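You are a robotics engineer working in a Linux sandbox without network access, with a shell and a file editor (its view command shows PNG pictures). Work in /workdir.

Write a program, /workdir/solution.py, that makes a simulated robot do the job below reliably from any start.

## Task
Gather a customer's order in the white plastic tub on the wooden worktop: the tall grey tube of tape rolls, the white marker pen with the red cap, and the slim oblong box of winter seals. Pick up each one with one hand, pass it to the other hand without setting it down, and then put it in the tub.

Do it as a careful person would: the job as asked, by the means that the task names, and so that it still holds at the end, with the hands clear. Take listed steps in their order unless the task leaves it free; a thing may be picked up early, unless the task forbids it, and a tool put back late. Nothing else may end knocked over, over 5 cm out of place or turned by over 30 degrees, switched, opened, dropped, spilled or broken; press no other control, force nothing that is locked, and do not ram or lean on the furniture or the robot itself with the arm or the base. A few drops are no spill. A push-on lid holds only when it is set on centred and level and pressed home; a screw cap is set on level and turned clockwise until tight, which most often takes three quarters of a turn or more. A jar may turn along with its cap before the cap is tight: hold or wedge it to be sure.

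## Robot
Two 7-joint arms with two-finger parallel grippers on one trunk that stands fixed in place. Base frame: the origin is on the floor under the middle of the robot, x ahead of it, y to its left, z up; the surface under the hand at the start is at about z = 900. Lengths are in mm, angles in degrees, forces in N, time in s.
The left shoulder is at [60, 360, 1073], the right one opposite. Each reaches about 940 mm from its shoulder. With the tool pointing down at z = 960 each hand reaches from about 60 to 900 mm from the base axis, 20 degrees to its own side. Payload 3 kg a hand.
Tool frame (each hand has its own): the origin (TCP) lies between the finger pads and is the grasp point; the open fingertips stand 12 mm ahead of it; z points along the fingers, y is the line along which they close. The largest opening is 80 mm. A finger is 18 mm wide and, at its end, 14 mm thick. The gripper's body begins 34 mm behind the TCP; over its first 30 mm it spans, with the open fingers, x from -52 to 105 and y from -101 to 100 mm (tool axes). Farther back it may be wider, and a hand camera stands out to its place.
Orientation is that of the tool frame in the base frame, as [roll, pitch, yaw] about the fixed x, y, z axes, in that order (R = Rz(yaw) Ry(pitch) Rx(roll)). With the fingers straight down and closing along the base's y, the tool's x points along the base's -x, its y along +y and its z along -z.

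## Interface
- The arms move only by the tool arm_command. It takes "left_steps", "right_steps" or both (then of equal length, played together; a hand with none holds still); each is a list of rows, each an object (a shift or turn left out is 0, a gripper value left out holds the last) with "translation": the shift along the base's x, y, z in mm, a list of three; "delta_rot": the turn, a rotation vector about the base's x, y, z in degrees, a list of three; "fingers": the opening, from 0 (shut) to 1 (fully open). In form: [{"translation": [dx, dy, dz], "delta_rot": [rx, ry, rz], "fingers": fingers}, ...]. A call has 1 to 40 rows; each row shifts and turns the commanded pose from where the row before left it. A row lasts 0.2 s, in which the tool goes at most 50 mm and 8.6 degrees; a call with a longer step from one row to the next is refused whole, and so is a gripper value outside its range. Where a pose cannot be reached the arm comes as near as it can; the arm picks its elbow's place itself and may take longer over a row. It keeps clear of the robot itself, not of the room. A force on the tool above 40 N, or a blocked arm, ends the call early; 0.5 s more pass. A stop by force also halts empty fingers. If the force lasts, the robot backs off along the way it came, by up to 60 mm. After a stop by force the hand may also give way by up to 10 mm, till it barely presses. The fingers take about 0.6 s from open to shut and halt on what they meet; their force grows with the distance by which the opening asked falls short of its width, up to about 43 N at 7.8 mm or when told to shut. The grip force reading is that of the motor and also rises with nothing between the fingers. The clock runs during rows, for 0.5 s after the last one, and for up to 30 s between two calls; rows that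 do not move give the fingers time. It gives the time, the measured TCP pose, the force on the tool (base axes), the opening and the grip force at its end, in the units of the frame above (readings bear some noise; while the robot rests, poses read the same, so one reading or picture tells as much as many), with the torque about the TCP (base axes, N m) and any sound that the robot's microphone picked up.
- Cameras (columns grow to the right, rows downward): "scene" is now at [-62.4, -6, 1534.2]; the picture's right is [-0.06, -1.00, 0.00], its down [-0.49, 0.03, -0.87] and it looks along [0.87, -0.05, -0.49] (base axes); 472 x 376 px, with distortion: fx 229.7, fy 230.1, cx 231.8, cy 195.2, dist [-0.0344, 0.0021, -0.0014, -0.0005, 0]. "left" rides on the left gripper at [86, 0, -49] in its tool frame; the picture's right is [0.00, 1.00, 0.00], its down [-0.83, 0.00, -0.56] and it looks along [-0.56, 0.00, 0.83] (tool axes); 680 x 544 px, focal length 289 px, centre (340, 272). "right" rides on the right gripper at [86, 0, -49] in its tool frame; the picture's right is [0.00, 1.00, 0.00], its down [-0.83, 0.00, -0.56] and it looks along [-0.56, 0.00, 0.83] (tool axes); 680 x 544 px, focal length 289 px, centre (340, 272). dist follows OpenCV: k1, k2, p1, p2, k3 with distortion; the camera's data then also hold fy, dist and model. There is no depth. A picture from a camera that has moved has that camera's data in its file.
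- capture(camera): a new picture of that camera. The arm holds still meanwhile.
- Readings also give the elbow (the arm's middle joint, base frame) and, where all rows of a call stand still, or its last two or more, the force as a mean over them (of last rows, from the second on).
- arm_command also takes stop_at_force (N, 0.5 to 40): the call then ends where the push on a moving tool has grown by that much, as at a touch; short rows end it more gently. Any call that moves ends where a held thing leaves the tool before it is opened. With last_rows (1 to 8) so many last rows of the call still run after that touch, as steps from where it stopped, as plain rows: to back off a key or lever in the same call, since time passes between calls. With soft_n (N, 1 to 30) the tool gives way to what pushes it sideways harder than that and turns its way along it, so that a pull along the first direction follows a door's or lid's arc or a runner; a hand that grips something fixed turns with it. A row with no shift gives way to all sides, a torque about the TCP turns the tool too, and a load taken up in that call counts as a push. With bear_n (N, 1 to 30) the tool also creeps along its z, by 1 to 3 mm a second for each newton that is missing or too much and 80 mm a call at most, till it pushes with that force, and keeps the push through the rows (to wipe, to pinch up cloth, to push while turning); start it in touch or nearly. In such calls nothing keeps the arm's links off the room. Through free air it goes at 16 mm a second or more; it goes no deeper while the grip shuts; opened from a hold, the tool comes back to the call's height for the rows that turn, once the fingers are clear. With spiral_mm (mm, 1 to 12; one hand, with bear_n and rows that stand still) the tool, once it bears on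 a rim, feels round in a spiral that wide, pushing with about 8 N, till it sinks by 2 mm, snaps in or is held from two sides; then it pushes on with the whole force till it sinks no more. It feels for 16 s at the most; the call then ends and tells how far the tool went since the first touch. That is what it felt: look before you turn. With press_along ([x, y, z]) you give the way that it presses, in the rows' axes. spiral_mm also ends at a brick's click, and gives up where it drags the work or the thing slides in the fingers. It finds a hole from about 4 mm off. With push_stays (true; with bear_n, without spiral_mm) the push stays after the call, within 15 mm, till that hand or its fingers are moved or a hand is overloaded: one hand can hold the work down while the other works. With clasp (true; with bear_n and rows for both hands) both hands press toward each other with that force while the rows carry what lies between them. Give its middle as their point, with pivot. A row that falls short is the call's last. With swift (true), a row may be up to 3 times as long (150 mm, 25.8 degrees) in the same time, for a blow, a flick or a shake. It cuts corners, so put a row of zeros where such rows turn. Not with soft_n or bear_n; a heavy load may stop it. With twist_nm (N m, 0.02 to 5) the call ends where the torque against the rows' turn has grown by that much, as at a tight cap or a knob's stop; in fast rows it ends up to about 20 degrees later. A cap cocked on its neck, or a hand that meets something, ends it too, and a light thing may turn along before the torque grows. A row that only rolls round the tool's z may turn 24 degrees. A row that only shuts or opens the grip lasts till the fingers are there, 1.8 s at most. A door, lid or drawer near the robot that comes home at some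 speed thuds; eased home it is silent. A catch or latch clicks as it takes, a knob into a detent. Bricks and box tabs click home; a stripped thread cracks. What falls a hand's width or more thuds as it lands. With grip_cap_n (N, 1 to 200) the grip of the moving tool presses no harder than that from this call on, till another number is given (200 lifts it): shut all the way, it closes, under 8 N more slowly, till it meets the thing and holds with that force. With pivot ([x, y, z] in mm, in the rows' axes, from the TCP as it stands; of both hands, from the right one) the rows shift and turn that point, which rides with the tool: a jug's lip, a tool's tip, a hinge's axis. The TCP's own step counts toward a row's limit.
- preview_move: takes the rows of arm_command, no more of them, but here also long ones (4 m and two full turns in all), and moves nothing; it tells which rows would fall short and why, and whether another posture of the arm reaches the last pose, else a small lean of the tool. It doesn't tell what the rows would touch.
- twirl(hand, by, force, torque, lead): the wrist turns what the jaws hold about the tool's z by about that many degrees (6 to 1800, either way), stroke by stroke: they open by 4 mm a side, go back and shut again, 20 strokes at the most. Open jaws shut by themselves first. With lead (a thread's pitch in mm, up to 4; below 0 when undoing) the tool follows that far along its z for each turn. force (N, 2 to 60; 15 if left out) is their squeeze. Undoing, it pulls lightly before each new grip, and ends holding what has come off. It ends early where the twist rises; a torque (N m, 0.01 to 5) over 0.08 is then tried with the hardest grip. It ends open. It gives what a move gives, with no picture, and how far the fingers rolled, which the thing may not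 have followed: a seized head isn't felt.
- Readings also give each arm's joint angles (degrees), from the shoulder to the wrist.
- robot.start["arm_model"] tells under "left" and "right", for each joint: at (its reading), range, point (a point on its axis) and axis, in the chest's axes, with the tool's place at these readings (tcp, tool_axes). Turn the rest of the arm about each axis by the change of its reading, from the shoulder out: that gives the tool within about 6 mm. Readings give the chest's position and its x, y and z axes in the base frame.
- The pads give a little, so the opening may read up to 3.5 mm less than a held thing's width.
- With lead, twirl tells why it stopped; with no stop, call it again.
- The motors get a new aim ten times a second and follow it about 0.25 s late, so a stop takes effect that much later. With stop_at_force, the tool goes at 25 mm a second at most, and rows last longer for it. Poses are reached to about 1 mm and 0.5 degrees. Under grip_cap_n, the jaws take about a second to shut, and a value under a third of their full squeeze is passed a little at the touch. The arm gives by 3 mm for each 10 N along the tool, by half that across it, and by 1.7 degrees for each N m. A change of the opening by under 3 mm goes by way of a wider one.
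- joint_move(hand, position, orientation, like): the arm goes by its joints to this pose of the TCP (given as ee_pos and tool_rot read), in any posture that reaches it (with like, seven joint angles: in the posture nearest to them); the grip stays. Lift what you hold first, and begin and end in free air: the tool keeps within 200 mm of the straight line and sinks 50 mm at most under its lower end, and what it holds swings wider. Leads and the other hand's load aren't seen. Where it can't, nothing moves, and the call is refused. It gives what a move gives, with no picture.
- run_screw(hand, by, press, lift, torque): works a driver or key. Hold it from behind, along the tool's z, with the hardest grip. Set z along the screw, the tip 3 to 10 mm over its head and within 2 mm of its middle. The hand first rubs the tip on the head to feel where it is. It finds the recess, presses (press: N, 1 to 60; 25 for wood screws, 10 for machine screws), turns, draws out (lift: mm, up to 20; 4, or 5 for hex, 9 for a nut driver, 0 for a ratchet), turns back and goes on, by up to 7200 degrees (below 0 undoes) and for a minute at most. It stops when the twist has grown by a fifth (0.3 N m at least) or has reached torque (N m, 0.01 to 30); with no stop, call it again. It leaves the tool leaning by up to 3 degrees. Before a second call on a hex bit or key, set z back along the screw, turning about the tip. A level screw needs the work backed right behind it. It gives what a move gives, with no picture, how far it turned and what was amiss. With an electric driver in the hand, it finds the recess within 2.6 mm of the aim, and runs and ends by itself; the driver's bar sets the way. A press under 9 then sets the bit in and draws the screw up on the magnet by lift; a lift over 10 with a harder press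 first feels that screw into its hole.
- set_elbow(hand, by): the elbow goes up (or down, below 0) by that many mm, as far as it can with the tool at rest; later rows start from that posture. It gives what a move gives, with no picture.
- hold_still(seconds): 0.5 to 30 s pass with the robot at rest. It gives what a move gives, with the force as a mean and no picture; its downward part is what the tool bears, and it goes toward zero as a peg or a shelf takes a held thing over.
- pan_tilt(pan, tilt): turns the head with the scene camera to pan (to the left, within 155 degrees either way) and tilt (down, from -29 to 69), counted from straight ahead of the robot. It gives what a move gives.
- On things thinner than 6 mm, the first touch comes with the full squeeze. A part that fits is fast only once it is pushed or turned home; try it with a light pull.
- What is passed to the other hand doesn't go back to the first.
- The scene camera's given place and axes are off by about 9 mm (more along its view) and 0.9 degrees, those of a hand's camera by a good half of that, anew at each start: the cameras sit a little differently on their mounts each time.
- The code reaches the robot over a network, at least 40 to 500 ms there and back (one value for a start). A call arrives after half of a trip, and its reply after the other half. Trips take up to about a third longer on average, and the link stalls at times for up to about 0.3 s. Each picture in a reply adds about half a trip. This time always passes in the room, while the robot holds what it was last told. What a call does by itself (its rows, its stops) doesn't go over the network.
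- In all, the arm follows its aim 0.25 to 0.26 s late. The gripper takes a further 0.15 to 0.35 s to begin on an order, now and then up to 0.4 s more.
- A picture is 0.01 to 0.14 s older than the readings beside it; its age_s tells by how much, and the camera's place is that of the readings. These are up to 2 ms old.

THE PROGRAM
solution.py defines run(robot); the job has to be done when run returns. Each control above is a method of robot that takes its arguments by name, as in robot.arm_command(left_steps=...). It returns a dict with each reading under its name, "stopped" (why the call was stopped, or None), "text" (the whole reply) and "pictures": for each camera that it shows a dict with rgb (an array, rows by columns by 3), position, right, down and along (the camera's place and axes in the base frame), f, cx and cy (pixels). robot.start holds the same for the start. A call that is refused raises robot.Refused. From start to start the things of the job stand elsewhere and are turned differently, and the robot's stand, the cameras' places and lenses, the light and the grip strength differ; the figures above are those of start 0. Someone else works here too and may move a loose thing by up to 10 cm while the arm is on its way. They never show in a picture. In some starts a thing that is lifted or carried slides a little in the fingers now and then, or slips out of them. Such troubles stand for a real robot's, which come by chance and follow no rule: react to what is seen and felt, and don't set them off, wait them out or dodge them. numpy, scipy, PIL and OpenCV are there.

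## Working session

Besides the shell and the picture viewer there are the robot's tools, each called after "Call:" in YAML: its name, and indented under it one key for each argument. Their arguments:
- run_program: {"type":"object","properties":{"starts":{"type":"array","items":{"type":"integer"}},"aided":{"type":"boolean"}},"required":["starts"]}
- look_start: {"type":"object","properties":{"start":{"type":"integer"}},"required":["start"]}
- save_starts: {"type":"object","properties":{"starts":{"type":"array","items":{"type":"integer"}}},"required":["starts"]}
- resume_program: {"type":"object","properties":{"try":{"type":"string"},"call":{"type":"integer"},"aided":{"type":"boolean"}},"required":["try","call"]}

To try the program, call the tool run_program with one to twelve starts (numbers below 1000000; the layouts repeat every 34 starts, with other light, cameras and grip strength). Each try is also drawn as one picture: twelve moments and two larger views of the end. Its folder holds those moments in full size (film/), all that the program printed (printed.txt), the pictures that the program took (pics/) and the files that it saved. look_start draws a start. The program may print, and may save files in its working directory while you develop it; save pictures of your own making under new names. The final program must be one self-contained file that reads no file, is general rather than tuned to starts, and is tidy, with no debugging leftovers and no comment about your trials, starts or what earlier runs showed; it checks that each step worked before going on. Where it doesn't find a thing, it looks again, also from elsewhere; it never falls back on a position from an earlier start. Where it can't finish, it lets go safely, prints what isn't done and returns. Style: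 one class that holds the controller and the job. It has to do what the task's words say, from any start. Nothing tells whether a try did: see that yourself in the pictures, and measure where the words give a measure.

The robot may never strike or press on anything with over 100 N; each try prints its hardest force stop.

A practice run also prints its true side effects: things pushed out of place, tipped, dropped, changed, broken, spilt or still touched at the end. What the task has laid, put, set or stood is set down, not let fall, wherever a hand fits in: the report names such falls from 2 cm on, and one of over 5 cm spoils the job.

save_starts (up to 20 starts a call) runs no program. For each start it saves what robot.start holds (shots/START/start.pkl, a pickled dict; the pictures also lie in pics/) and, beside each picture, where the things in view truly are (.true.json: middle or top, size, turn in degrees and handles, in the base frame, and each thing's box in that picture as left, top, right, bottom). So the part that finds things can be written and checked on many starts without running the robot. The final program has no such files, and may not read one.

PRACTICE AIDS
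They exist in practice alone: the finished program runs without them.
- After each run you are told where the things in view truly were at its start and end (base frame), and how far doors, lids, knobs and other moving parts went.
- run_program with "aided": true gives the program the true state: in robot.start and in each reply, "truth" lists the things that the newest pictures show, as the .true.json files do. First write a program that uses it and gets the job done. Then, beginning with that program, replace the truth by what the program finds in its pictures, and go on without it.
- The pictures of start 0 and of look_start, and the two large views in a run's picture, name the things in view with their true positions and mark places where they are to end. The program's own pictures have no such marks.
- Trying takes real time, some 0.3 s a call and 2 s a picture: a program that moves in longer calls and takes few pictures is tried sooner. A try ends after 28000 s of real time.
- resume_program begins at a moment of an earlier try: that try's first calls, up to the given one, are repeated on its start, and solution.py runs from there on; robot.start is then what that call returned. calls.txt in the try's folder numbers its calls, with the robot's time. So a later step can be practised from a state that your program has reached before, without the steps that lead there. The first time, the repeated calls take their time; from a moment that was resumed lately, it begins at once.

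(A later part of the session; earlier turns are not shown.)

Call:
run_program:
  starts: [1089,1073,1056,1076,1084,1055,1095,1098,1051,1064,1094,1009]
  aided: true

```text
start 1089: the program ran to its end; ended at 367 s after 162 calls; force stops 0; side effects: none; picture: runs/025_start1089/film.png
truly, at the start (base frame, mm): tape tube middle [633.0, -265.0, 989.0], turned -105.0 degrees; white tub middle [812.0, 179.0, 955.0], turned 82.0 degrees; marker pen middle [667.0, -61.0, 909.0], turned 20.0 degrees; half-size winter seal box middle [848.0, -225.0, 930.0], turned 21.0 degrees
truly, at the end (base frame, mm): tape tube middle [851.0, 140.0, 993.0], turned 61.0 degrees; white tub middle [812.0, 179.0, 955.0], turned 82.0 degrees; marker pen middle [729.0, 130.0, 971.0], turned 19.0 degrees; half-size winter seal box middle [785.0, 225.0, 966.0], turned -69.0 degrees
truly, parts that move: top drawer slides from 0 (shut) to 475 (open) mm: 0 at the start, 0 to 0 on the way, 0 at the end; second drawer slides from 0 (shut) to 475 (open) mm: 0 at the start, 0 to 0 on the way, 0 at the end
Done: the tube was passed and is in the tub.
Done: the pen was passed and is in the tub.
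Done: the box was passed and is in the tub.
time 365.5 pics 34 calls 162 cpu 106

start 1073: the program ran to its end; ended at 353 s after 178 calls; force stops 0; side effects: none; picture: runs/025_start1073/film.png
truly, at the start (base frame, mm): tape tube middle [891.0, -216.0, 989.0], turned -127.0 degrees; white tub middle [852.0, 258.0, 955.0], turned 0.0 degrees; marker pen middle [655.0, 225.0, 909.0], turned -30.0 degrees; half-size winter seal box middle [946.0, -321.0, 930.0], turned 135.0 degrees
truly, at the end (base frame, mm): tape tube middle [899.0, 243.0, 993.0], turned 120.0 degrees; white tub middle [851.0, 257.0, 955.0], turned 0.0 degrees; marker pen middle [783.0, 188.0, 971.0], turned -134.0 degrees; half-size winter seal box middle [816.0, 296.0, 966.0], turned -150.0 degrees
truly, parts that move: top drawer slides from 0 (shut) to 475 (open) mm: 0 at the start, 0 to 0 on the way, 0 at the end; second drawer slides from 0 (shut) to 475 (open) mm: 0 at the start, 0 to 0 on the way, 0 at the end; right stock cupboard door turns from 0 (shut) to 108 (open) degrees: 0 at the start, 0 to 0 on the way, 0 at the end
Done: the tube was passed and is in the tub.
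Done: the pen was passed and is in the tub.
Done: the box was passed and is in the tub.
time 352.3 pics 38 calls 178 cpu 109

start 1056: the program ran to its end; ended at 350 s after 163 calls; force stops 0; side effects: none; picture: runs/025_start1056/film.png
truly, at the start (base frame, mm): tape tube middle [620.0, -217.0, 989.0], turned 9.0 degrees; white tub middle [773.0, 175.0, 955.0], turned 83.0 degrees; marker pen middle [608.0, -82.0, 909.0], turned 42.0 degrees; half-size winter seal box middle [910.0, -239.0, 930.0], turned 99.0 degrees
truly, at the end (base frame, mm): tape tube middle [812.0, 126.0, 993.0], turned 13.0 degrees; white tub middle [773.0, 175.0, 955.0], turned 83.0 degrees; marker pen middle [709.0, 252.0, 971.0], turned -54.0 degrees; half-size winter seal box middle [736.0, 202.0, 966.0], turned 109.0 degrees
truly, parts that move: top drawer slides from 0 (shut) to 475 (open) mm: 0 at the start, 0 to 0 on the way, 0 at the end; second drawer slides from 0 (shut) to 475 (open) mm: 0 at the start, 0 to 0 on the way, 0 at the end
Done: the tube was passed and is in the tub.
Done: the pen was passed and is in the tub.
Done: the box was passed and is in the tub.
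time 349.1 pics 34 calls 163 cpu 102

start 1076: the program ran to its end; ended at 363 s after 166 calls; force stops 0; side effects: none; picture: runs/025_start1076/film.png
truly, at the start (base frame, mm): tape tube middle [543.0, -197.0, 989.0], turned -50.0 degrees; white tub middle [922.0, 229.0, 955.0], turned 104.0 degrees; marker pen middle [618.0, 121.0, 909.0], turned -131.0 degrees; half-size winter seal box middle [703.0, -201.0, 930.0], turned -76.0 degrees
truly, at the end (base frame, mm): tape tube middle [929.0, 219.0, 993.0], turned 57.0 degrees; white tub middle [922.0, 229.0, 955.0], turned 104.0 degrees; marker pen middle [836.0, 280.0, 971.0], turned -23.0 degrees; half-size winter seal box middle [894.0, 270.0, 966.0], turned -21.0 degrees
truly, parts that move: top drawer slides from 0 (shut) to 475 (open) mm: 0 at the start, 0 to 0 on the way, 0 at the end; right stock cupboard door turns from 0 (shut) to 108 (open) degrees: 0 at the start, 0 to 0 on the way, 0 at the end; second drawer slides from 0 (shut) to 475 (open) mm: 0 at the start, 0 to 0 on the way, 0 at the end
Done: the tube was passed and is in the tub.
Done: the pen was passed and is in the tub.
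Done: the box was passed and is in the tub.
time 361.5 pics 36 calls 166 cpu 106

start 1084: the program ran to its end; ended at 322 s after 167 calls; force stops 0; side effects: none; picture: runs/025_start1084/film.png
truly, at the start (base frame, mm): tape tube middle [551.0, -311.0, 989.0], turned 172.0 degrees; white tub middle [838.0, 11.0, 955.0], turned 178.0 degrees; marker pen middle [542.0, 32.0, 909.0], turned 43.0 degrees; half-size winter seal box middle [822.0, -327.0, 930.0], turned 176.0 degrees
truly, at the end (base frame, mm): tape tube middle [860.0, -4.0, 993.0], turned 133.0 degrees; white tub middle [838.0, 11.0, 955.0], turned 178.0 degrees; marker pen middle [764.0, -55.0, 971.0], turned 39.0 degrees; half-size winter seal box middle [795.0, 50.0, 966.0], turned 86.0 degrees
truly, parts that move: top drawer slides from 0 (shut) to 475 (open) mm: 0 at the start, 0 to 0 on the way, 0 at the end; second drawer slides from 0 (shut) to 475 (open) mm: 0 at the start, 0 to 0 on the way, 0 at the end; right stock cupboard door turns from 0 (shut) to 108 (open) degrees: 0 at the start, 0 to 0 on the way, 0 at the end
Done: the tube was passed and is in the tub.
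Done: the pen was passed and is in the tub.
Done: the box was passed and is in the tub.
time 321.9 pics 34 calls 167 cpu 102

start 1055: the program ran to its end; ended at 329 s after 165 calls; force stops 0; side effects: none; picture: runs/025_start1055/film.png
truly, at the start (base frame, mm): tape tube middle [633.0, -265.0, 989.0], turned -105.0 degrees; white tub middle [812.0, 179.0, 955.0], turned 82.0 degrees; marker pen middle [667.0, -61.0, 909.0], turned 20.0 degrees; half-size winter seal box middle [848.0, -225.0, 930.0], turned 21.0 degrees
truly, at the end (base frame, mm): tape tube middle [849.0, 127.0, 993.0], turned 102.0 degrees; white tub middle [811.0, 178.0, 955.0], turned 82.0 degrees; marker pen middle [733.0, 123.0, 971.0], turned -147.0 degrees; half-size winter seal box middle [778.0, 226.0, 966.0], turned -73.0 degrees
truly, parts that move: top drawer slides from 0 (shut) to 475 (open) mm: 0 at the start, 0 to 0 on the way, 0 at the end; second drawer slides from 0 (shut) to 475 (open) mm: 0 at the start, 0 to 0 on the way, 0 at the end; right stock cupboard door turns from 0 (shut) to 108 (open) degrees: 0 at the start, 0 to 0 on the way, 0 at the end
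Done: the tube was passed and is in the tub.
Done: the pen was passed and is in the tub.
Done: the box was passed and is in the tub.
time 327.9 pics 37 calls 165 cpu 108

start 1095: the program ran to its end; ended at 775 s after 273 calls; force stops 0; side effects: none; picture: runs/025_start1095/film.png
truly, at the start (base frame, mm): tape tube middle [640.0, -226.0, 989.0], turned 33.0 degrees; white tub middle [741.0, 371.0, 955.0], turned 173.0 degrees; marker pen middle [578.0, -107.0, 909.0], turned -117.0 degrees; half-size winter seal box middle [866.0, -152.0, 930.0], turned -77.0 degrees
truly, at the end (base frame, mm): tape tube middle [790.0, 408.0, 993.0], turned 2.0 degrees; white tub middle [741.0, 369.0, 955.0], turned 174.0 degrees; marker pen middle [662.0, 311.0, 971.0], turned -154.0 degrees; half-size winter seal box middle [921.0, -123.0, 909.0], turned -71.0 degrees
truly, parts that move: top drawer slides from 0 (shut) to 475 (open) mm: 0 at the start, 0 to 0 on the way, 0 at the end; second drawer slides from 0 (shut) to 475 (open) mm: 0 at the start, 0 to 0 on the way, 0 at the end
Setback with the pen: the pen slipped out.
Setback with the box: the box slipped out.
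Setback with the box: the box cannot be taken from where it is.
Setback with the box: the box cannot be taken from where it is.
Setback with the box: the box cannot be taken from where it is.
Setback with the box: the box cannot be taken from where it is.
Setback with the box: the box cannot be taken from where it is.
Setback with the box: the box cannot be taken from where it is.
Setback with the box: the box cannot be taken from where it is.
Setback with the box: the box cannot be taken from where it is.
Setback with the box: the box cannot be taken from where it is.
Setback with the box: the box cannot be taken from where it is.
Setback with the box: the box cannot be taken from where it is.
Setback with the box: the box cannot be taken from where it is.
Setback with the box: the box cannot be taken from where it is.
Setback with the box: the box cannot be taken from where it is.
Setback with the box: the box cannot be taken from where it is.
Setback with the box: the box cannot be taken from where it is.
Setback with the box: the box cannot be taken from where it is.
Setback with the box: the box cannot be taken from where it is.
Setback with the box: the box cannot be taken from where it is.
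Setback with the box: the box cannot be taken from where it is.
Setback with the box: the box cannot be taken from where it is.
Setback with the box: the box cannot be taken from where it is.
Setback with the box: the box cannot be taken from where it is.
Done: the tube was passed and is in the tub.
Done: the pen was passed and is in the tub.
Not done: the box is not in the tub.
time 774.6 pics 76 calls 273 cpu 486

start 1098: the program ran to its end; ended at 375 s after 167 calls; force stops 0; side effects: none; picture: runs/025_start1098/film.png
truly, at the start (base frame, mm): tape tube middle [532.0, -288.0, 989.0], turned 56.0 degrees; white tub middle [721.0, 180.0, 955.0], turned 102.0 degrees; marker pen middle [549.0, -90.0, 909.0], turned 112.0 degrees; half-size winter seal box middle [736.0, -383.0, 930.0], turned -150.0 degrees
truly, at the end (base frame, mm): tape tube middle [775.0, 147.0, 993.0], turned 149.0 degrees; white tub middle [721.0, 179.0, 955.0], turned 102.0 degrees; marker pen middle [661.0, 104.0, 971.0], turned 23.0 degrees; half-size winter seal box middle [705.0, 214.0, 966.0], turned 137.0 degrees
truly, parts that move: top drawer slides from 0 (shut) to 475 (open) mm: 0 at the start, 0 to 0 on the way, 0 at the end; second drawer slides from 0 (shut) to 475 (open) mm: 0 at the start, 0 to 0 on the way, 0 at the end
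Done: the tube was passed and is in the tub.
Done: the pen was passed and is in the tub.
Done: the box was passed and is in the tub.
time 374.3 pics 34 calls 167 cpu 99

start 1051: the program ran to its end; ended at 319 s after 173 calls; force stops 0; side effects: none; picture: runs/025_start1051/film.png
truly, at the start (base frame, mm): tape tube middle [660.0, -164.0, 989.0], turned -99.0 degrees; white tub middle [652.0, 268.0, 955.0], turned -180.0 degrees; marker pen middle [708.0, -30.0, 909.0], turned 52.0 degrees; half-size winter seal box middle [807.0, -213.0, 930.0], turned 59.0 degrees
truly, at the end (base frame, mm): tape tube middle [698.0, 229.0, 993.0], turned -62.0 degrees; white tub middle [652.0, 268.0, 955.0], turned -180.0 degrees; marker pen middle [580.0, 337.0, 971.0], turned 128.0 degrees; half-size winter seal box middle [618.0, 265.0, 966.0], turned -58.0 degrees
truly, parts that move: top drawer slides from 0 (shut) to 475 (open) mm: 0 at the start, 0 to 0 on the way, 0 at the end; second drawer slides from 0 (shut) to 475 (open) mm: 0 at the start, 0 to 0 on the way, 0 at the end
Done: the tube was passed and is in the tub.
Done: the pen was passed and is in the tub.
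Done: the box was passed and is in the tub.
time 319.0 pics 38 calls 173 cpu 105

start 1064: the program ran to its end; ended at 349 s after 172 calls; force stops 0; side effects: none; picture: runs/025_start1064/film.png
truly, at the start (base frame, mm): tape tube middle [532.0, -288.0, 989.0], turned 56.0 degrees; white tub middle [721.0, 180.0, 955.0], turned 102.0 degrees; marker pen middle [549.0, -90.0, 909.0], turned 112.0 degrees; half-size winter seal box middle [736.0, -383.0, 930.0], turned -150.0 degrees
truly, at the end (base frame, mm): tape tube middle [770.0, 145.0, 993.0], turned 140.0 degrees; white tub middle [721.0, 180.0, 955.0], turned 102.0 degrees; marker pen middle [638.0, 236.0, 971.0], turned -33.0 degrees; half-size winter seal box middle [734.0, 226.0, 966.0], turned 147.0 degrees
truly, parts that move: top drawer slides from 0 (shut) to 475 (open) mm: 0 at the start, 0 to 0 on the way, 0 at the end; second drawer slides from 0 (shut) to 475 (open) mm: 0 at the start, 0 to 0 on the way, 0 at the end
Done: the tube was passed and is in the tub.
Done: the pen was passed and is in the tub.
Done: the box was passed and is in the tub.
time 348.8 pics 36 calls 172 cpu 105

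start 1094: the program ran to its end; ended at 324 s after 160 calls; force stops 0; side effects: none; picture: runs/025_start1094/film.png
truly, at the start (base frame, mm): tape tube middle [902.0, -109.0, 989.0], turned -125.0 degrees; white tub middle [899.0, 215.0, 955.0], turned 13.0 degrees; marker pen middle [603.0, -33.0, 909.0], turned 166.0 degrees; half-size winter seal box middle [866.0, -223.0, 930.0], turned 121.0 degrees
truly, at the end (base frame, mm): tape tube middle [923.0, 206.0, 993.0], turned 148.0 degrees; white tub middle [899.0, 215.0, 955.0], turned 13.0 degrees; marker pen middle [819.0, 270.0, 971.0], turned 137.0 degrees; half-size winter seal box middle [862.0, 187.0, 966.0], turned 39.0 degrees
truly, parts that move: top drawer slides from 0 (shut) to 475 (open) mm: 0 at the start, 0 to 0 on the way, 0 at the end; second drawer slides from 0 (shut) to 475 (open) mm: 0 at the start, 0 to 0 on the way, 0 at the end
Done: the tube was passed and is in the tub.
Done: the pen was passed and is in the tub.
Done: the box was passed and is in the tub.
time 323.1 pics 34 calls 160 cpu 101

start 1009: the program ran to its end; ended at 372 s after 179 calls; force stops 0; side effects: none; picture: runs/025_start1009/film.png
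truly, at the start (base frame, mm): tape tube middle [588.0, -392.0, 989.0], turned 136.0 degrees; white tub middle [936.0, -58.0, 955.0], turned 23.0 degrees; marker pen middle [536.0, 141.0, 909.0], turned 59.0 degrees; half-size winter seal box middle [804.0, -318.0, 930.0], turned -38.0 degrees
truly, at the end (base frame, mm): tape tube middle [898.0, -88.0, 993.0], turned -157.0 degrees; white tub middle [936.0, -58.0, 955.0], turned 23.0 degrees; marker pen middle [843.0, -33.0, 970.0], turned 0.0 degrees; half-size winter seal box middle [910.0, -21.0, 966.0], turned 145.0 degrees
truly, parts that move: top drawer slides from 0 (shut) to 475 (open) mm: 0 at the start, 0 to 0 on the way, 0 at the end; second drawer slides from 0 (shut) to 475 (open) mm: 0 at the start, 0 to 0 on the way, 0 at the end; right stock cupboard door turns from 0 (shut) to 108 (open) degrees: 0 at the start, 0 to 0 on the way, 0 at the end
Done: the tube was passed and is in the tub.
Not confirmed: the pen was passed and set down in the tub, but is not made out there.
Done: the box was passed and is in the tub.
time 371.2 pics 37 calls 179 cpu 170
```

```bash
cd /workdir; ls; wc -l src/*; ls runs | tail -30
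```

```text
dev
pics
runs
shots
solution.py
src
src_ctx5
start0
tools_list.py
  290 src/1_head.py
  165 src/2_vision.py
  313 src/3_see.py
  383 src/4_plan.py
  119 src/5_move.py
  238 src/6_job.py
 1508 total
014_start48
014_start49
015_start7
016_start46
017_start52
017_start53
017_start54
017_start56
017_start57
017_start58
017_start60
017_start61
017_start64
017_start65
017_start66
017_start67
023_start61
024_start61
025_start1009
025_start1051
025_start1055
025_start1056
025_start1064
025_start1073
025_start1076
025_start1084
025_start1089
025_start1094
025_start1095
025_start1098
```

```bash
cd /workdir; cat src/1_head.py src/2_vision.py
```

```text
"""Packs a tape tube, a marker pen and a seal box into a tub, passing each from hand to hand.

Lengths are in mm and angles in degrees. A pose is a 4 x 4 matrix, and most helpers take whole
stacks of poses. The long axis of every thing is the z axis of its pose.
"""
from collections import namedtuple
from copy import copy
from itertools import cycle, islice, product
from types import SimpleNamespace

import cv2
import numpy as np
from scipy.optimize import least_squares
from scipy.spatial.transform import Rotation

# A prism along z whose cross-section is a rectangle with rounded corners.
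Solid = namedtuple("Solid", "half corner")

ORDER = ("tube", "pen", "box")
SHAPES = {
    "tube": Solid((26.0, 26.0, 89.0), 26.0),
    "pen": Solid((8.4, 8.4, 67.5), 8.4),
    "box": Solid((30.0, 9.0, 62.5), 0.0),
    "tub": Solid((106.0, 106.0, 2.0), 45.0),  # the rim alone
}
# The ways in which each can rest: (turn about x, turn about y, height of its middle).
RESTS = {
    "tube": ((0, 0, 89.0), (0, 90, 26.0)),
    "pen": ((0, 90, 8.6),),
    "box": ((0, 90, 30.0), (90, 0, 9.0), (0, 0, 62.5)),
    "tub": ((0, 0, 108.0),),
}
PEN_CAP = 21.0  # how far from the pen's middle its red cap begins

RECOGNISED = 0.28  # the least quality of a fit that counts as the thing itself
IN_TUB = 0.2  # the same against the tub's pale inside
IDENTIFIED = 0.9  # the least likeness by which a thing is told from the others
INFEASIBLE = 25.0  # a plan that costs more is not carried out

TOP = 900.0  # height of the worktop
FLOOR = TOP + 4.0  # of the tub
RIM = TOP + 110.0
UP = np.array([0.0, 0.0, 1.0])
DIAGONALS = np.array([[1, 1, 0], [1, -1, 0], [-1, 1, 0], [-1, -1, 0]]) / np.sqrt(2)  # of the tub
PEN_FOOT, PEN_LEAN = 81.0, 11.0  # how far towards a corner the pen is set down, and how it leans

OTHER = {"left": "right", "right": "left"}
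SIDE = {"left": 1.0, "right": -1.0}
SHOULDER = {"left": np.array([60.0, 360.0, 1073.0]), "right": np.array([60.0, -360.0, 1073.0])}
UPPER_ARM, FOREARM, WRIST_OFFSET, WRIST_TO_TCP = 326.6, 392.8, 88.0, 207.0
FULL_GAP = 80.0
RELEASE = 24.0  # by how much the jaws open to let go
HOVER = 70.0  # how far from a grip a hand stops to look
CAMERA_AT, CAMERA_ALONG = np.array([86.0, 0.0, -49.0]), np.array([-0.56, 0.0, 0.83])  # in the tool frame
# Where the left hand goes to look over the worktop (x, y, z, heading); the right one mirrors it.
VIEWPOINTS = ((570, 190, 1340, 0), (620, 470, 1290, -35), (490, 170, 1260, 0), (660, 170, 1240, 35))
# Palm, rear block, camera and its stalk, as (middle, half size) in the tool frame.
HAND_BODY = (((0, 0, -46), (26, 101, 12)), ((0, 0, -84), (32, 103, 28)),
             ((-41, 0, -55), (11, 15, 20)), ((88, 0, -51), (17, 14, 17)),
             ((52, 0, -68), (22, 6, 12)))
# Points on the top, bottom and inner edge of a fully open finger pad, as its camera sees them.
PAD_EDGES = np.array([[9.0, 45.0, 9.3], [-9.0, 45.0, -5.2], [-8.0, 40.0, 9.8]])


# ---------------------------------------------------------------- geometry

def unit(v):
    return v / np.maximum(np.linalg.norm(v, axis=-1, keepdims=True), 1e-9)


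def dot(a, b):
    return np.sum(a * b, axis=-1, keepdims=True)


def ramp(value, start, full):
    """0 up to `start`, 1 at `full`, and rising as a square."""
    return np.maximum((value - start) / (full - start), 0.0) ** 2


def shift(x=0.0, y=0.0, z=0.0):
    offset = np.stack(np.broadcast_arrays(x, y, z), axis=-1)
    pose = np.tile(np.eye(4), offset.shape[:-1] + (1, 1))
    pose[..., :3, 3] = offset
    return pose


def turn(axis, angle):
    angle = np.radians(angle)
    i, j = {"x": (1, 2), "y": (2, 0), "z": (0, 1)}[axis]
    pose = np.tile(np.eye(4), np.shape(angle) + (1, 1))
    pose[..., i, i] = pose[..., j, j] = np.cos(angle)
    pose[..., j, i] = np.sin(angle)
    pose[..., i, j] = -np.sin(angle)
    return pose


def spin(rotvec):
    """The turn by a rotation vector in degrees."""
    pose = np.tile(np.eye(4), np.shape(rotvec)[:-1] + (1, 1))
    pose[..., :3, :3] = Rotation.from_rotvec(rotvec, degrees=True).as_matrix()
    return pose


def swing(a, b):
    """Rotation vector of the least turn that takes direction a to direction b."""
    axis = np.cross(a, b)
    angle = np.arctan2(np.linalg.norm(axis, axis=-1, keepdims=True), dot(a, b))
    return unit(axis) * np.degrees(angle)


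def tight(room, wanted, least):
    """Cost of a clearance: none from `wanted` on, prohibitive under `least`."""
    return 3 * ramp(room, wanted, least) + 10 * ramp(room, least, least - 3)


def moved(pose, offset):
    pose = np.array(np.broadcast_arrays(pose, np.zeros(np.shape(offset)[:-1] + (4, 4)))[0])
    pose[..., :3, 3] += offset
    return pose


def turned(pose, rotation):
    """The pose turned about its own origin by a rotation given in the outer frame."""
    result = rotation @ pose
    result[..., :3, 3] = pose[..., :3, 3]
    return result


def inverse(pose):
    return np.linalg.inv(pose)


def transform(pose, points):
    return points @ np.swapaxes(pose[..., :3, :3], -1, -2) + pose[..., None, :3, 3]


def rotvec_between(a, b):
    return Rotation.from_matrix(b[..., :3, :3] @ np.swapaxes(a[..., :3, :3], -1, -2)).as_rotvec(True)


def close(a, b, length, angle):
    """Whether two poses differ by less than a length and an angle."""
    return np.linalg.norm((a - b)[:3, 3]) < length and np.linalg.norm(rotvec_between(a, b)) < angle


def resting(rest, x, y, yaw):
    about_x, about_y, height = rest
    return shift(x, y, TOP + height) @ turn("z", yaw) @ turn("x", about_x) @ turn("y", about_y)


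def outline(solid):
    """Corners of the polygon that stands for the solid's cross-section, anticlockwise."""
    (half_x, half_y, _), radius = solid
    corners = []
    for quarter, (sx, sy) in enumerate(((1, 1), (-1, 1), (-1, -1), (1, -1))):
        for angle in np.radians(90 * quarter + np.arange(11.25, 90, 22.5)) if radius else (0.0,):
            corners.append([sx * (half_x - radius) + 1.01 * radius * np.cos(angle),
                            sy * (half_y - radius) + 1.01 * radius * np.sin(angle)])
    return np.array(corners)


def corners_of(solid):
    ring, half_z = outline(solid), solid.half[2]
    return np.vstack([np.c_[ring, np.full(len(ring), z)] for z in (-half_z, half_z)])


def lowered(poses, solid, height):
    """The poses shifted up or down so that the solid's lowest point is at a height."""
    lowest = transform(poses, corners_of(solid))[..., 2].min(axis=-1, keepdims=True)
    return moved(poses, (height - lowest) * UP)


def surface(solid, spacing):
    """Points spread over the solid's surface."""
    axes = [np.linspace(-h, h, int(np.ceil(2 * h / spacing)) + 1) for h in solid.half]
    points = np.stack(np.meshgrid(*axes), axis=-1).reshape(-1, 3)
    points = points[np.any(np.abs(points) >= np.array(solid.half) - 1e-6, axis=1)]
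    if solid.corner:
        points[:, :2] = unit(points[:, :2]) * np.abs(points[:, :2]).max(axis=1, keepdims=True)
    return points


def extruded(across, along):
    """Signed distance to a prism, from those to its cross-section and to its ends."""
    outside = np.sqrt(np.maximum(across, 0) ** 2 + np.maximum(along, 0) ** 2)
    return outside + np.minimum(np.maximum(across, along), 0)


def distance(solid, points):
    """Signed distance to the solid from points in its own frame."""
    (half_x, half_y, half_z), radius = solid
    x, y, z = (np.abs(points[..., k]) for k in range(3))
    return extruded(extruded(x - (half_x - radius), y - (half_y - radius)) - radius, z - half_z)


def beyond_wall(tub, points):
    """How far points lie outside the inner face of the tub's tapering wall, or of its extension."""
    local = transform(inverse(tub), points)
    depth = np.clip(RIM - points[..., 2], 0.0, RIM - TOP)
    x, y = (np.abs(local[..., k]) - 61.0 + 0.075 * depth for k in range(2))
    return extruded(x, y) - 35.0 + 0.05 * depth


def tub_distance(tub, points):
    return extruded(np.abs(beyond_wall(tub, points) - 5.0) - 5.0, points[..., 2] - RIM)


def settled(name, pose, tub):
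    """Where a thing ends that is let go in the tub: the pen in a corner, the others upright."""
    solid, axis = SHAPES[name], -UP
    foot = pose @ shift(z=solid.half[2])
    if name == "pen":
        corners = transform(tub, 111 * DIAGONALS)
        axis = unit(foot[:3, 3] - corners[np.argmin(corners @ pose[:3, 2])])
    return lowered(turned(foot, spin(swing(pose[:3, 2], axis))) @ shift(z=-solid.half[2]), solid, FLOOR)


def hand_parts(gap):
    """The boxes that make up a hand, as (middle, solid) in the tool frame; fingers come first."""
    parts = [part for side in (-1, 1) for part in (
        ((0, side * (gap / 2 + 7), 3), (9, 7, 9)), ((0, side * (gap / 2 + 17), -20), (10, 10, 14)))]
    return [(np.array(middle, float), Solid(half, 0.0)) for middle, half in parts + list(HAND_BODY)]


def hand_points(gap):
    parts = hand_parts(gap)
    spacings = (18, 28, 18, 28, 16, 50, 30, 18, 24)
    return np.vstack([middle + surface(solid, s) for (middle, solid), s in zip(parts, spacings)])


def hand_distance(parts, points):
    return np.min([distance(solid, points - middle) for middle, solid in parts], axis=0)


def posture(hand, tools):
    """The elbow-up posture of an arm for tool poses.

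    Gives its strain (0 at ease, over 10 at a limit), the wrist's roll, and balls round its links.
    """
    mirror = np.array([1.0, -SIDE[hand], 1.0])
    x, z = tools[..., :3, 0] * mirror, tools[..., :3, 2] * mirror
    hub = (tools[..., :3, 3] - SHOULDER[hand]) * mirror - WRIST_TO_TCP * z
    fore = unit(unit(hub) * [1.0, 1.0, 0.0] - 0.1 * UP)
    for _ in range(5):
        out = unit(fore - dot(fore, z) * z)
        wrist = hub - WRIST_OFFSET * out
        span = np.linalg.norm(wrist, axis=-1, keepdims=True)
        line = wrist / span
        lift = unit(UP - dot(UP, line) * line)
        length = np.clip(span, 150.0, UPPER_ARM + FOREARM - 3.0)
        bend = np.arccos((FOREARM ** 2 + length ** 2 - UPPER_ARM ** 2) / (2 * FOREARM * length))
        dip = bend + np.radians(12.1)
        fore = np.cos(dip) * line - np.sin(dip) * lift
    under = -np.sin(dip) * line - np.cos(dip) * lift
    twist = np.degrees(np.arctan2(dot(z, np.cross(fore, under)), dot(z, under)))[..., 0]
    flex = np.degrees(np.arccos(np.clip(dot(z, fore), -1, 1)))[..., 0]
    roll = np.degrees(np.arctan2(dot(x, np.cross(out, z)), -dot(x, out)))[..., 0]
    roll = (roll + 225.0) % 360.0 - 225.0
    span = span[..., 0]
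    strain = (ramp(span, 660, 710) + 10 * ramp(span, 710, 718) + ramp(span, 380, 330)
              + ramp(np.abs(twist), 90, 110) + 2 * ramp(flex, 40, 15) + 10 * ramp(flex, 15, 8)
              + ramp(flex, 125, 140))
    elbow = wrist - FOREARM * (np.cos(bend) * line - np.sin(bend) * lift)
    bulge = unit(np.cross(out, z))
    balls = [elbow, 0.65 * elbow + 0.35 * wrist, 0.3 * elbow + 0.7 * wrist + 30 * bulge, wrist,
             wrist + 75 * bulge, hub - 35 * z, hub + 20 * z, hub + 70 * z]
    return SimpleNamespace(
        strain=strain, roll=roll, roll_strain=ramp(np.abs(roll + 45), 135, 144),
        balls=np.stack(balls, axis=-2) * mirror + SHOULDER[hand],
        radii=np.array([85.0, 70, 70, 62, 58, 55, 55, 68]))


def promising(cost, guesses, count):
    return guesses[np.argsort(cost(guesses))[:count]]


def minimise(cost, guesses, rng, rounds=4, count=200):
    """Cross-entropy search from a cloud of guesses; gives the best parameters and their cost."""
    costs = cost(guesses)
    for _ in range(rounds):
        best = np.argsort(costs)[:max(count // 12, 8)]
        guesses, costs = guesses[best], costs[best]
        pairs = rng.integers(len(best), size=(3, count))
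        trials = (guesses[pairs[0] // 2] + rng.uniform(0.1, 0.8, (count, 1))
                  * (guesses[pairs[1]] - guesses[pairs[2]])
                  + rng.normal(size=(count, guesses.shape[1])) * 0.25 * guesses.std(axis=0))
        guesses, costs = np.vstack([guesses, trials]), np.r_[costs, cost(trials)]
    return guesses[np.argmin(costs)], costs.min()


# ---------------------------------------------------------------- pictures

def pad_edges(rgb):
    """Top row, bottom row and innermost column of each dark finger pad, or None if unclear."""
    grey = cv2.GaussianBlur(rgb.astype(np.float32).mean(axis=2), (0, 0), 0.7)

    def step(profile, low, high):
        slope = np.gradient(profile)
        k = low + slope[low:high].argmax()
        curve = min(slope[k - 1] - 2 * slope[k] + slope[k + 1], -1e-6)
        return k + np.clip(0.5 * (slope[k - 1] - slope[k + 1]) / curve, -1, 1)

    images, rough = (grey, grey[:, ::-1]), []
    for image in images:
        mean = cv2.blur(image, (35, 55))[345:480, 130:265]
        row, column = np.add(np.unravel_index(mean.argmin(), mean.shape), (345, 130))
        window = image[row - 55:row + 55, column - 25:column + 55]
        dark = window < mean.min() + 0.3 * (np.percentile(window, 70) - mean.min())
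        dark = cv2.morphologyEx(dark.astype(np.uint8), cv2.MORPH_OPEN, np.ones((5, 5), np.uint8))
        count, _, stats, _ = cv2.connectedComponentsWithStats(dark)
        if count < 2:
            return None
        left, _, width, _, _ = stats[1 + stats[1:, 4].argmax()]
        rough.append((row, column - 26 + left + width))
    height = int(0.41 * (grey.shape[1] - rough[0][1] - rough[1][1]) - 16)
    edges = []
    for image, (row, inner) in zip(images, rough):
        level = np.sqrt(image)
        top = step(-level[:, inner - 24:inner - 11].mean(axis=1), row - 68, row - 15)
        bottom = step(level[:, inner - 34:inner - 18].mean(axis=1), int(top) + height - 7, min(int(top) + height + 9, 540))
        inner = step(level[int(top) + 19:int(top) + 30].mean(axis=0), inner - 5, inner + 6)
        edges += [top, bottom, inner if image is grey else grey.shape[1] - 1 - inner]
    return np.array(edges)


def camera_pose(picture):
    pose = shift(*picture["position"])
    pose[:3, :3] = np.c_[picture["right"], picture["down"], picture["along"]]
    return pose


def project(view, points):
    """Pixel columns, rows and depths of points."""
    local = (points - view.pose[:3, 3]) @ view.pose[:3, :3]
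    depth = np.maximum(local[..., 2], 5.0)
    return (view.f * local[..., 0] / depth + view.cx - 0.5,
            view.f * local[..., 1] / depth + view.cy - 0.5, depth)


def sample(image, u, v):
    """Interpolated pixel values; 0 outside the picture."""
    count = u.size
    maps = [np.resize(np.clip(a, -9, 9999).astype(np.float32), (count // 512 + 1, 512)) for a in (u, v)]
    values = cv2.remap(image, *maps, cv2.INTER_LINEAR)
    return values.reshape((-1,) + image.shape[2:])[:count].reshape(u.shape + image.shape[2:])


def paint(mask, view, points, value, margin):
    """Paints the convex hull of points into a mask."""
    u, v, depth = project(view, points)
    if np.sum(depth > 5) >= 3:
        hull = cv2.convexHull(np.clip(np.c_[u, v], -4000, 4000)[depth > 5].astype(np.int32))
        cv2.fillConvexPoly(mask, hull, value)
        cv2.polylines(mask, [hull], True, value, 2 * margin + 1)


def smoothed(view, width):
    if width not in view.smoothed:
        view.smoothed[width] = cv2.GaussianBlur(view.layers, (0, 0), 0.6 * width)
    return view.smoothed[width]


def edge_samples(solid):
    """Short pieces of a solid's edges, each with the two faces that meet there."""
    ring, half_z = outline(solid), solid.half[2]
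    sides = np.roll(ring, -1, axis=0) - ring
    normals = np.vstack([np.c_[unit(sides[:, ::-1] * [1, -1]), np.zeros(len(ring))], -UP, UP])
    offsets = np.r_[dot(normals[:-2, :2], ring)[:, 0], half_z, half_z]
    middles, pieces, faces = [], [], []
    for k, (corner, side) in enumerate(zip(ring, sides)):
        for start, edge, pair in (([*corner, -half_z], [0, 0, 2 * half_z], (k, (k - 1) % len(ring))),
                                  ([*corner, -half_z], [*side, 0], (k, len(ring))),
                                  ([*corner, half_z], [*side, 0], (k, len(ring) + 1))):
            count = int(np.ceil(np.linalg.norm(edge) / 9))
            for fraction in (np.arange(count) + 0.5) / count:
                middles.append(np.add(start, np.multiply(edge, fraction)))
                pieces.append(np.divide(edge, count))
                faces.append(pair)
    return SimpleNamespace(normals=normals, offsets=offsets, middles=np.array(middles),
                           pieces=np.array(pieces), faces=np.array(faces).T)


EDGES = {name: edge_samples(solid) for name, solid in SHAPES.items()}


def outline_match(name, poses, view, visible, blur):
    """How well the silhouette of a thing at each pose lies on an outline in a view.

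    Gives the match (up to 1 against bare wood, up to 0.5 against anything else) summed over the
    visible part of the silhouette, and the share that this part has.
    """
    edges = EDGES[name]
    local = inverse(view.pose) @ poses
    eye = -np.einsum("nji,nj->ni", local[:, :3, :3], local[:, :3, 3])
    facing = eye @ edges.normals.T > edges.offsets
    pose, piece = np.nonzero(facing[:, edges.faces[0]] != facing[:, edges.faces[1]])
    rotation, origin = local[pose, :3, :3], local[pose, :3, 3]
    point = np.einsum("nij,nj->ni", rotation, edges.middles[piece]) + origin
    along = np.einsum("nij,nj->ni", rotation, edges.pieces[piece])
    depth = np.maximum(point[:, 2:], 15.0)
    pixel = view.f * point[:, :2] / depth + (view.cx - 0.5, view.cy - 0.5)
    normal = np.cross(point, along)
    length = np.linalg.norm(normal[:, :2], axis=1) / np.linalg.norm(point, axis=1)
    normal = unit(normal[:, :2] * -np.sign(dot(normal, origin)))
    scale = view.f / max(np.median(np.linalg.norm(local[:, :3, 3], axis=1)), 60.0)
    width = int(2 ** np.clip(np.round(np.log2(blur * scale)), 0, 3))
    layers = smoothed(view, width)
    inside, outside, beyond = (sample(layers, *(pixel + k * width * normal).T) for k in (-1, 1, 2.5))
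    jump = inside - outside
    wood = np.clip((0.2 - beyond[:, 3]) / 0.1, 0, 1)
    any_edge = np.tanh(np.linalg.norm(jump[:, :3] * (0.7, 1.5, 1.5), axis=1) / 0.25)
    busy = np.tanh(np.linalg.norm((outside - beyond)[:, :3] * (0.7, 1.5, 1.5), axis=1) / 0.25)
    match = wood * np.tanh(jump[:, 3] / 0.15) + (1 - wood) * 0.6 * (any_edge - 0.5 * busy)
    weight = length * sample(visible, *pixel.T) * (depth[:, 0] > 15)
    total = np.bincount(pose, length, len(poses)) + 1e-6
    return (np.bincount(pose, weight * match, len(poses)) / total,
            np.bincount(pose, weight, len(poses)) / total)


def marking_match(name, poses, view, visible, share):
    """A bonus for what lies within the outline: the pen's red ends, the tub's pale inside."""
    if name == "pen":
        along = np.r_[PEN_CAP + np.array([-60, -26, -12, -6, -3, -1, 1, 3, 6, 12, 26, 40]), -56, -64]
        pattern = np.where((along > PEN_CAP) | (along < -60), 1.0, -1.2) / 7
        axis, direction = transform(poses, np.outer(np.r_[along, -along], UP)), poses[:, None, :3, 2]
        side = unit(np.cross(direction, view.pose[:3, 3] - axis))
        front = axis + 7 * np.cross(side, direction)
        u, v, _ = project(view, np.stack([front + 4 * side, front - 4 * side]))
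        red = np.clip(sample(view.layers, u, v)[..., 2] / 0.3 - 0.7, 0, 1) * sample(visible, u, v)
        either_way = red.mean(axis=0).reshape(len(poses), 2, -1) @ pattern
        return 0.4 * (either_way.max(axis=1) - 0.7 * share)
    if name == "tub":
        ring = np.c_[outline(SHAPES[name]), np.zeros(16)]
        u, v, _ = project(view, transform(poses, np.vstack([0.85 * ring, 0.6 * ring])))
        pale = np.clip(sample(smoothed(view, 2), u, v)[..., 3] / 0.1, 0, 1)
        weight = sample(visible, u, v)
        return 0.5 * np.mean(weight * (pale - 0.6) * (weight > 0.6), axis=1)
    return 0.0


def overlap(name, pose, views, masks):
    """How closely a thing's silhouette coincides with a patch that is not wood, from 0 to 1."""
    solid = SHAPES[name]
    grown = Solid(np.add(solid.half, 14.0), solid.corner and solid.corner + 14.0)
    common, union = 35.0, 50.0
    for view, mask in zip(views, masks):
        zone = np.zeros_like(mask)
        paint(zone, view, transform(pose, corners_of(grown)), 1, 0)
        paint(zone, view, transform(pose, corners_of(solid)), 2, 0)
        foreign = np.clip(view.layers[..., 3] / 0.1 - 0.5, 0, 1)
        inside, around = (foreign[(mask == 1) & (zone == k)] for k in (2, 1))
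        common, union = common + inside.sum(), union + inside.size + around.sum()
    return common / union
```

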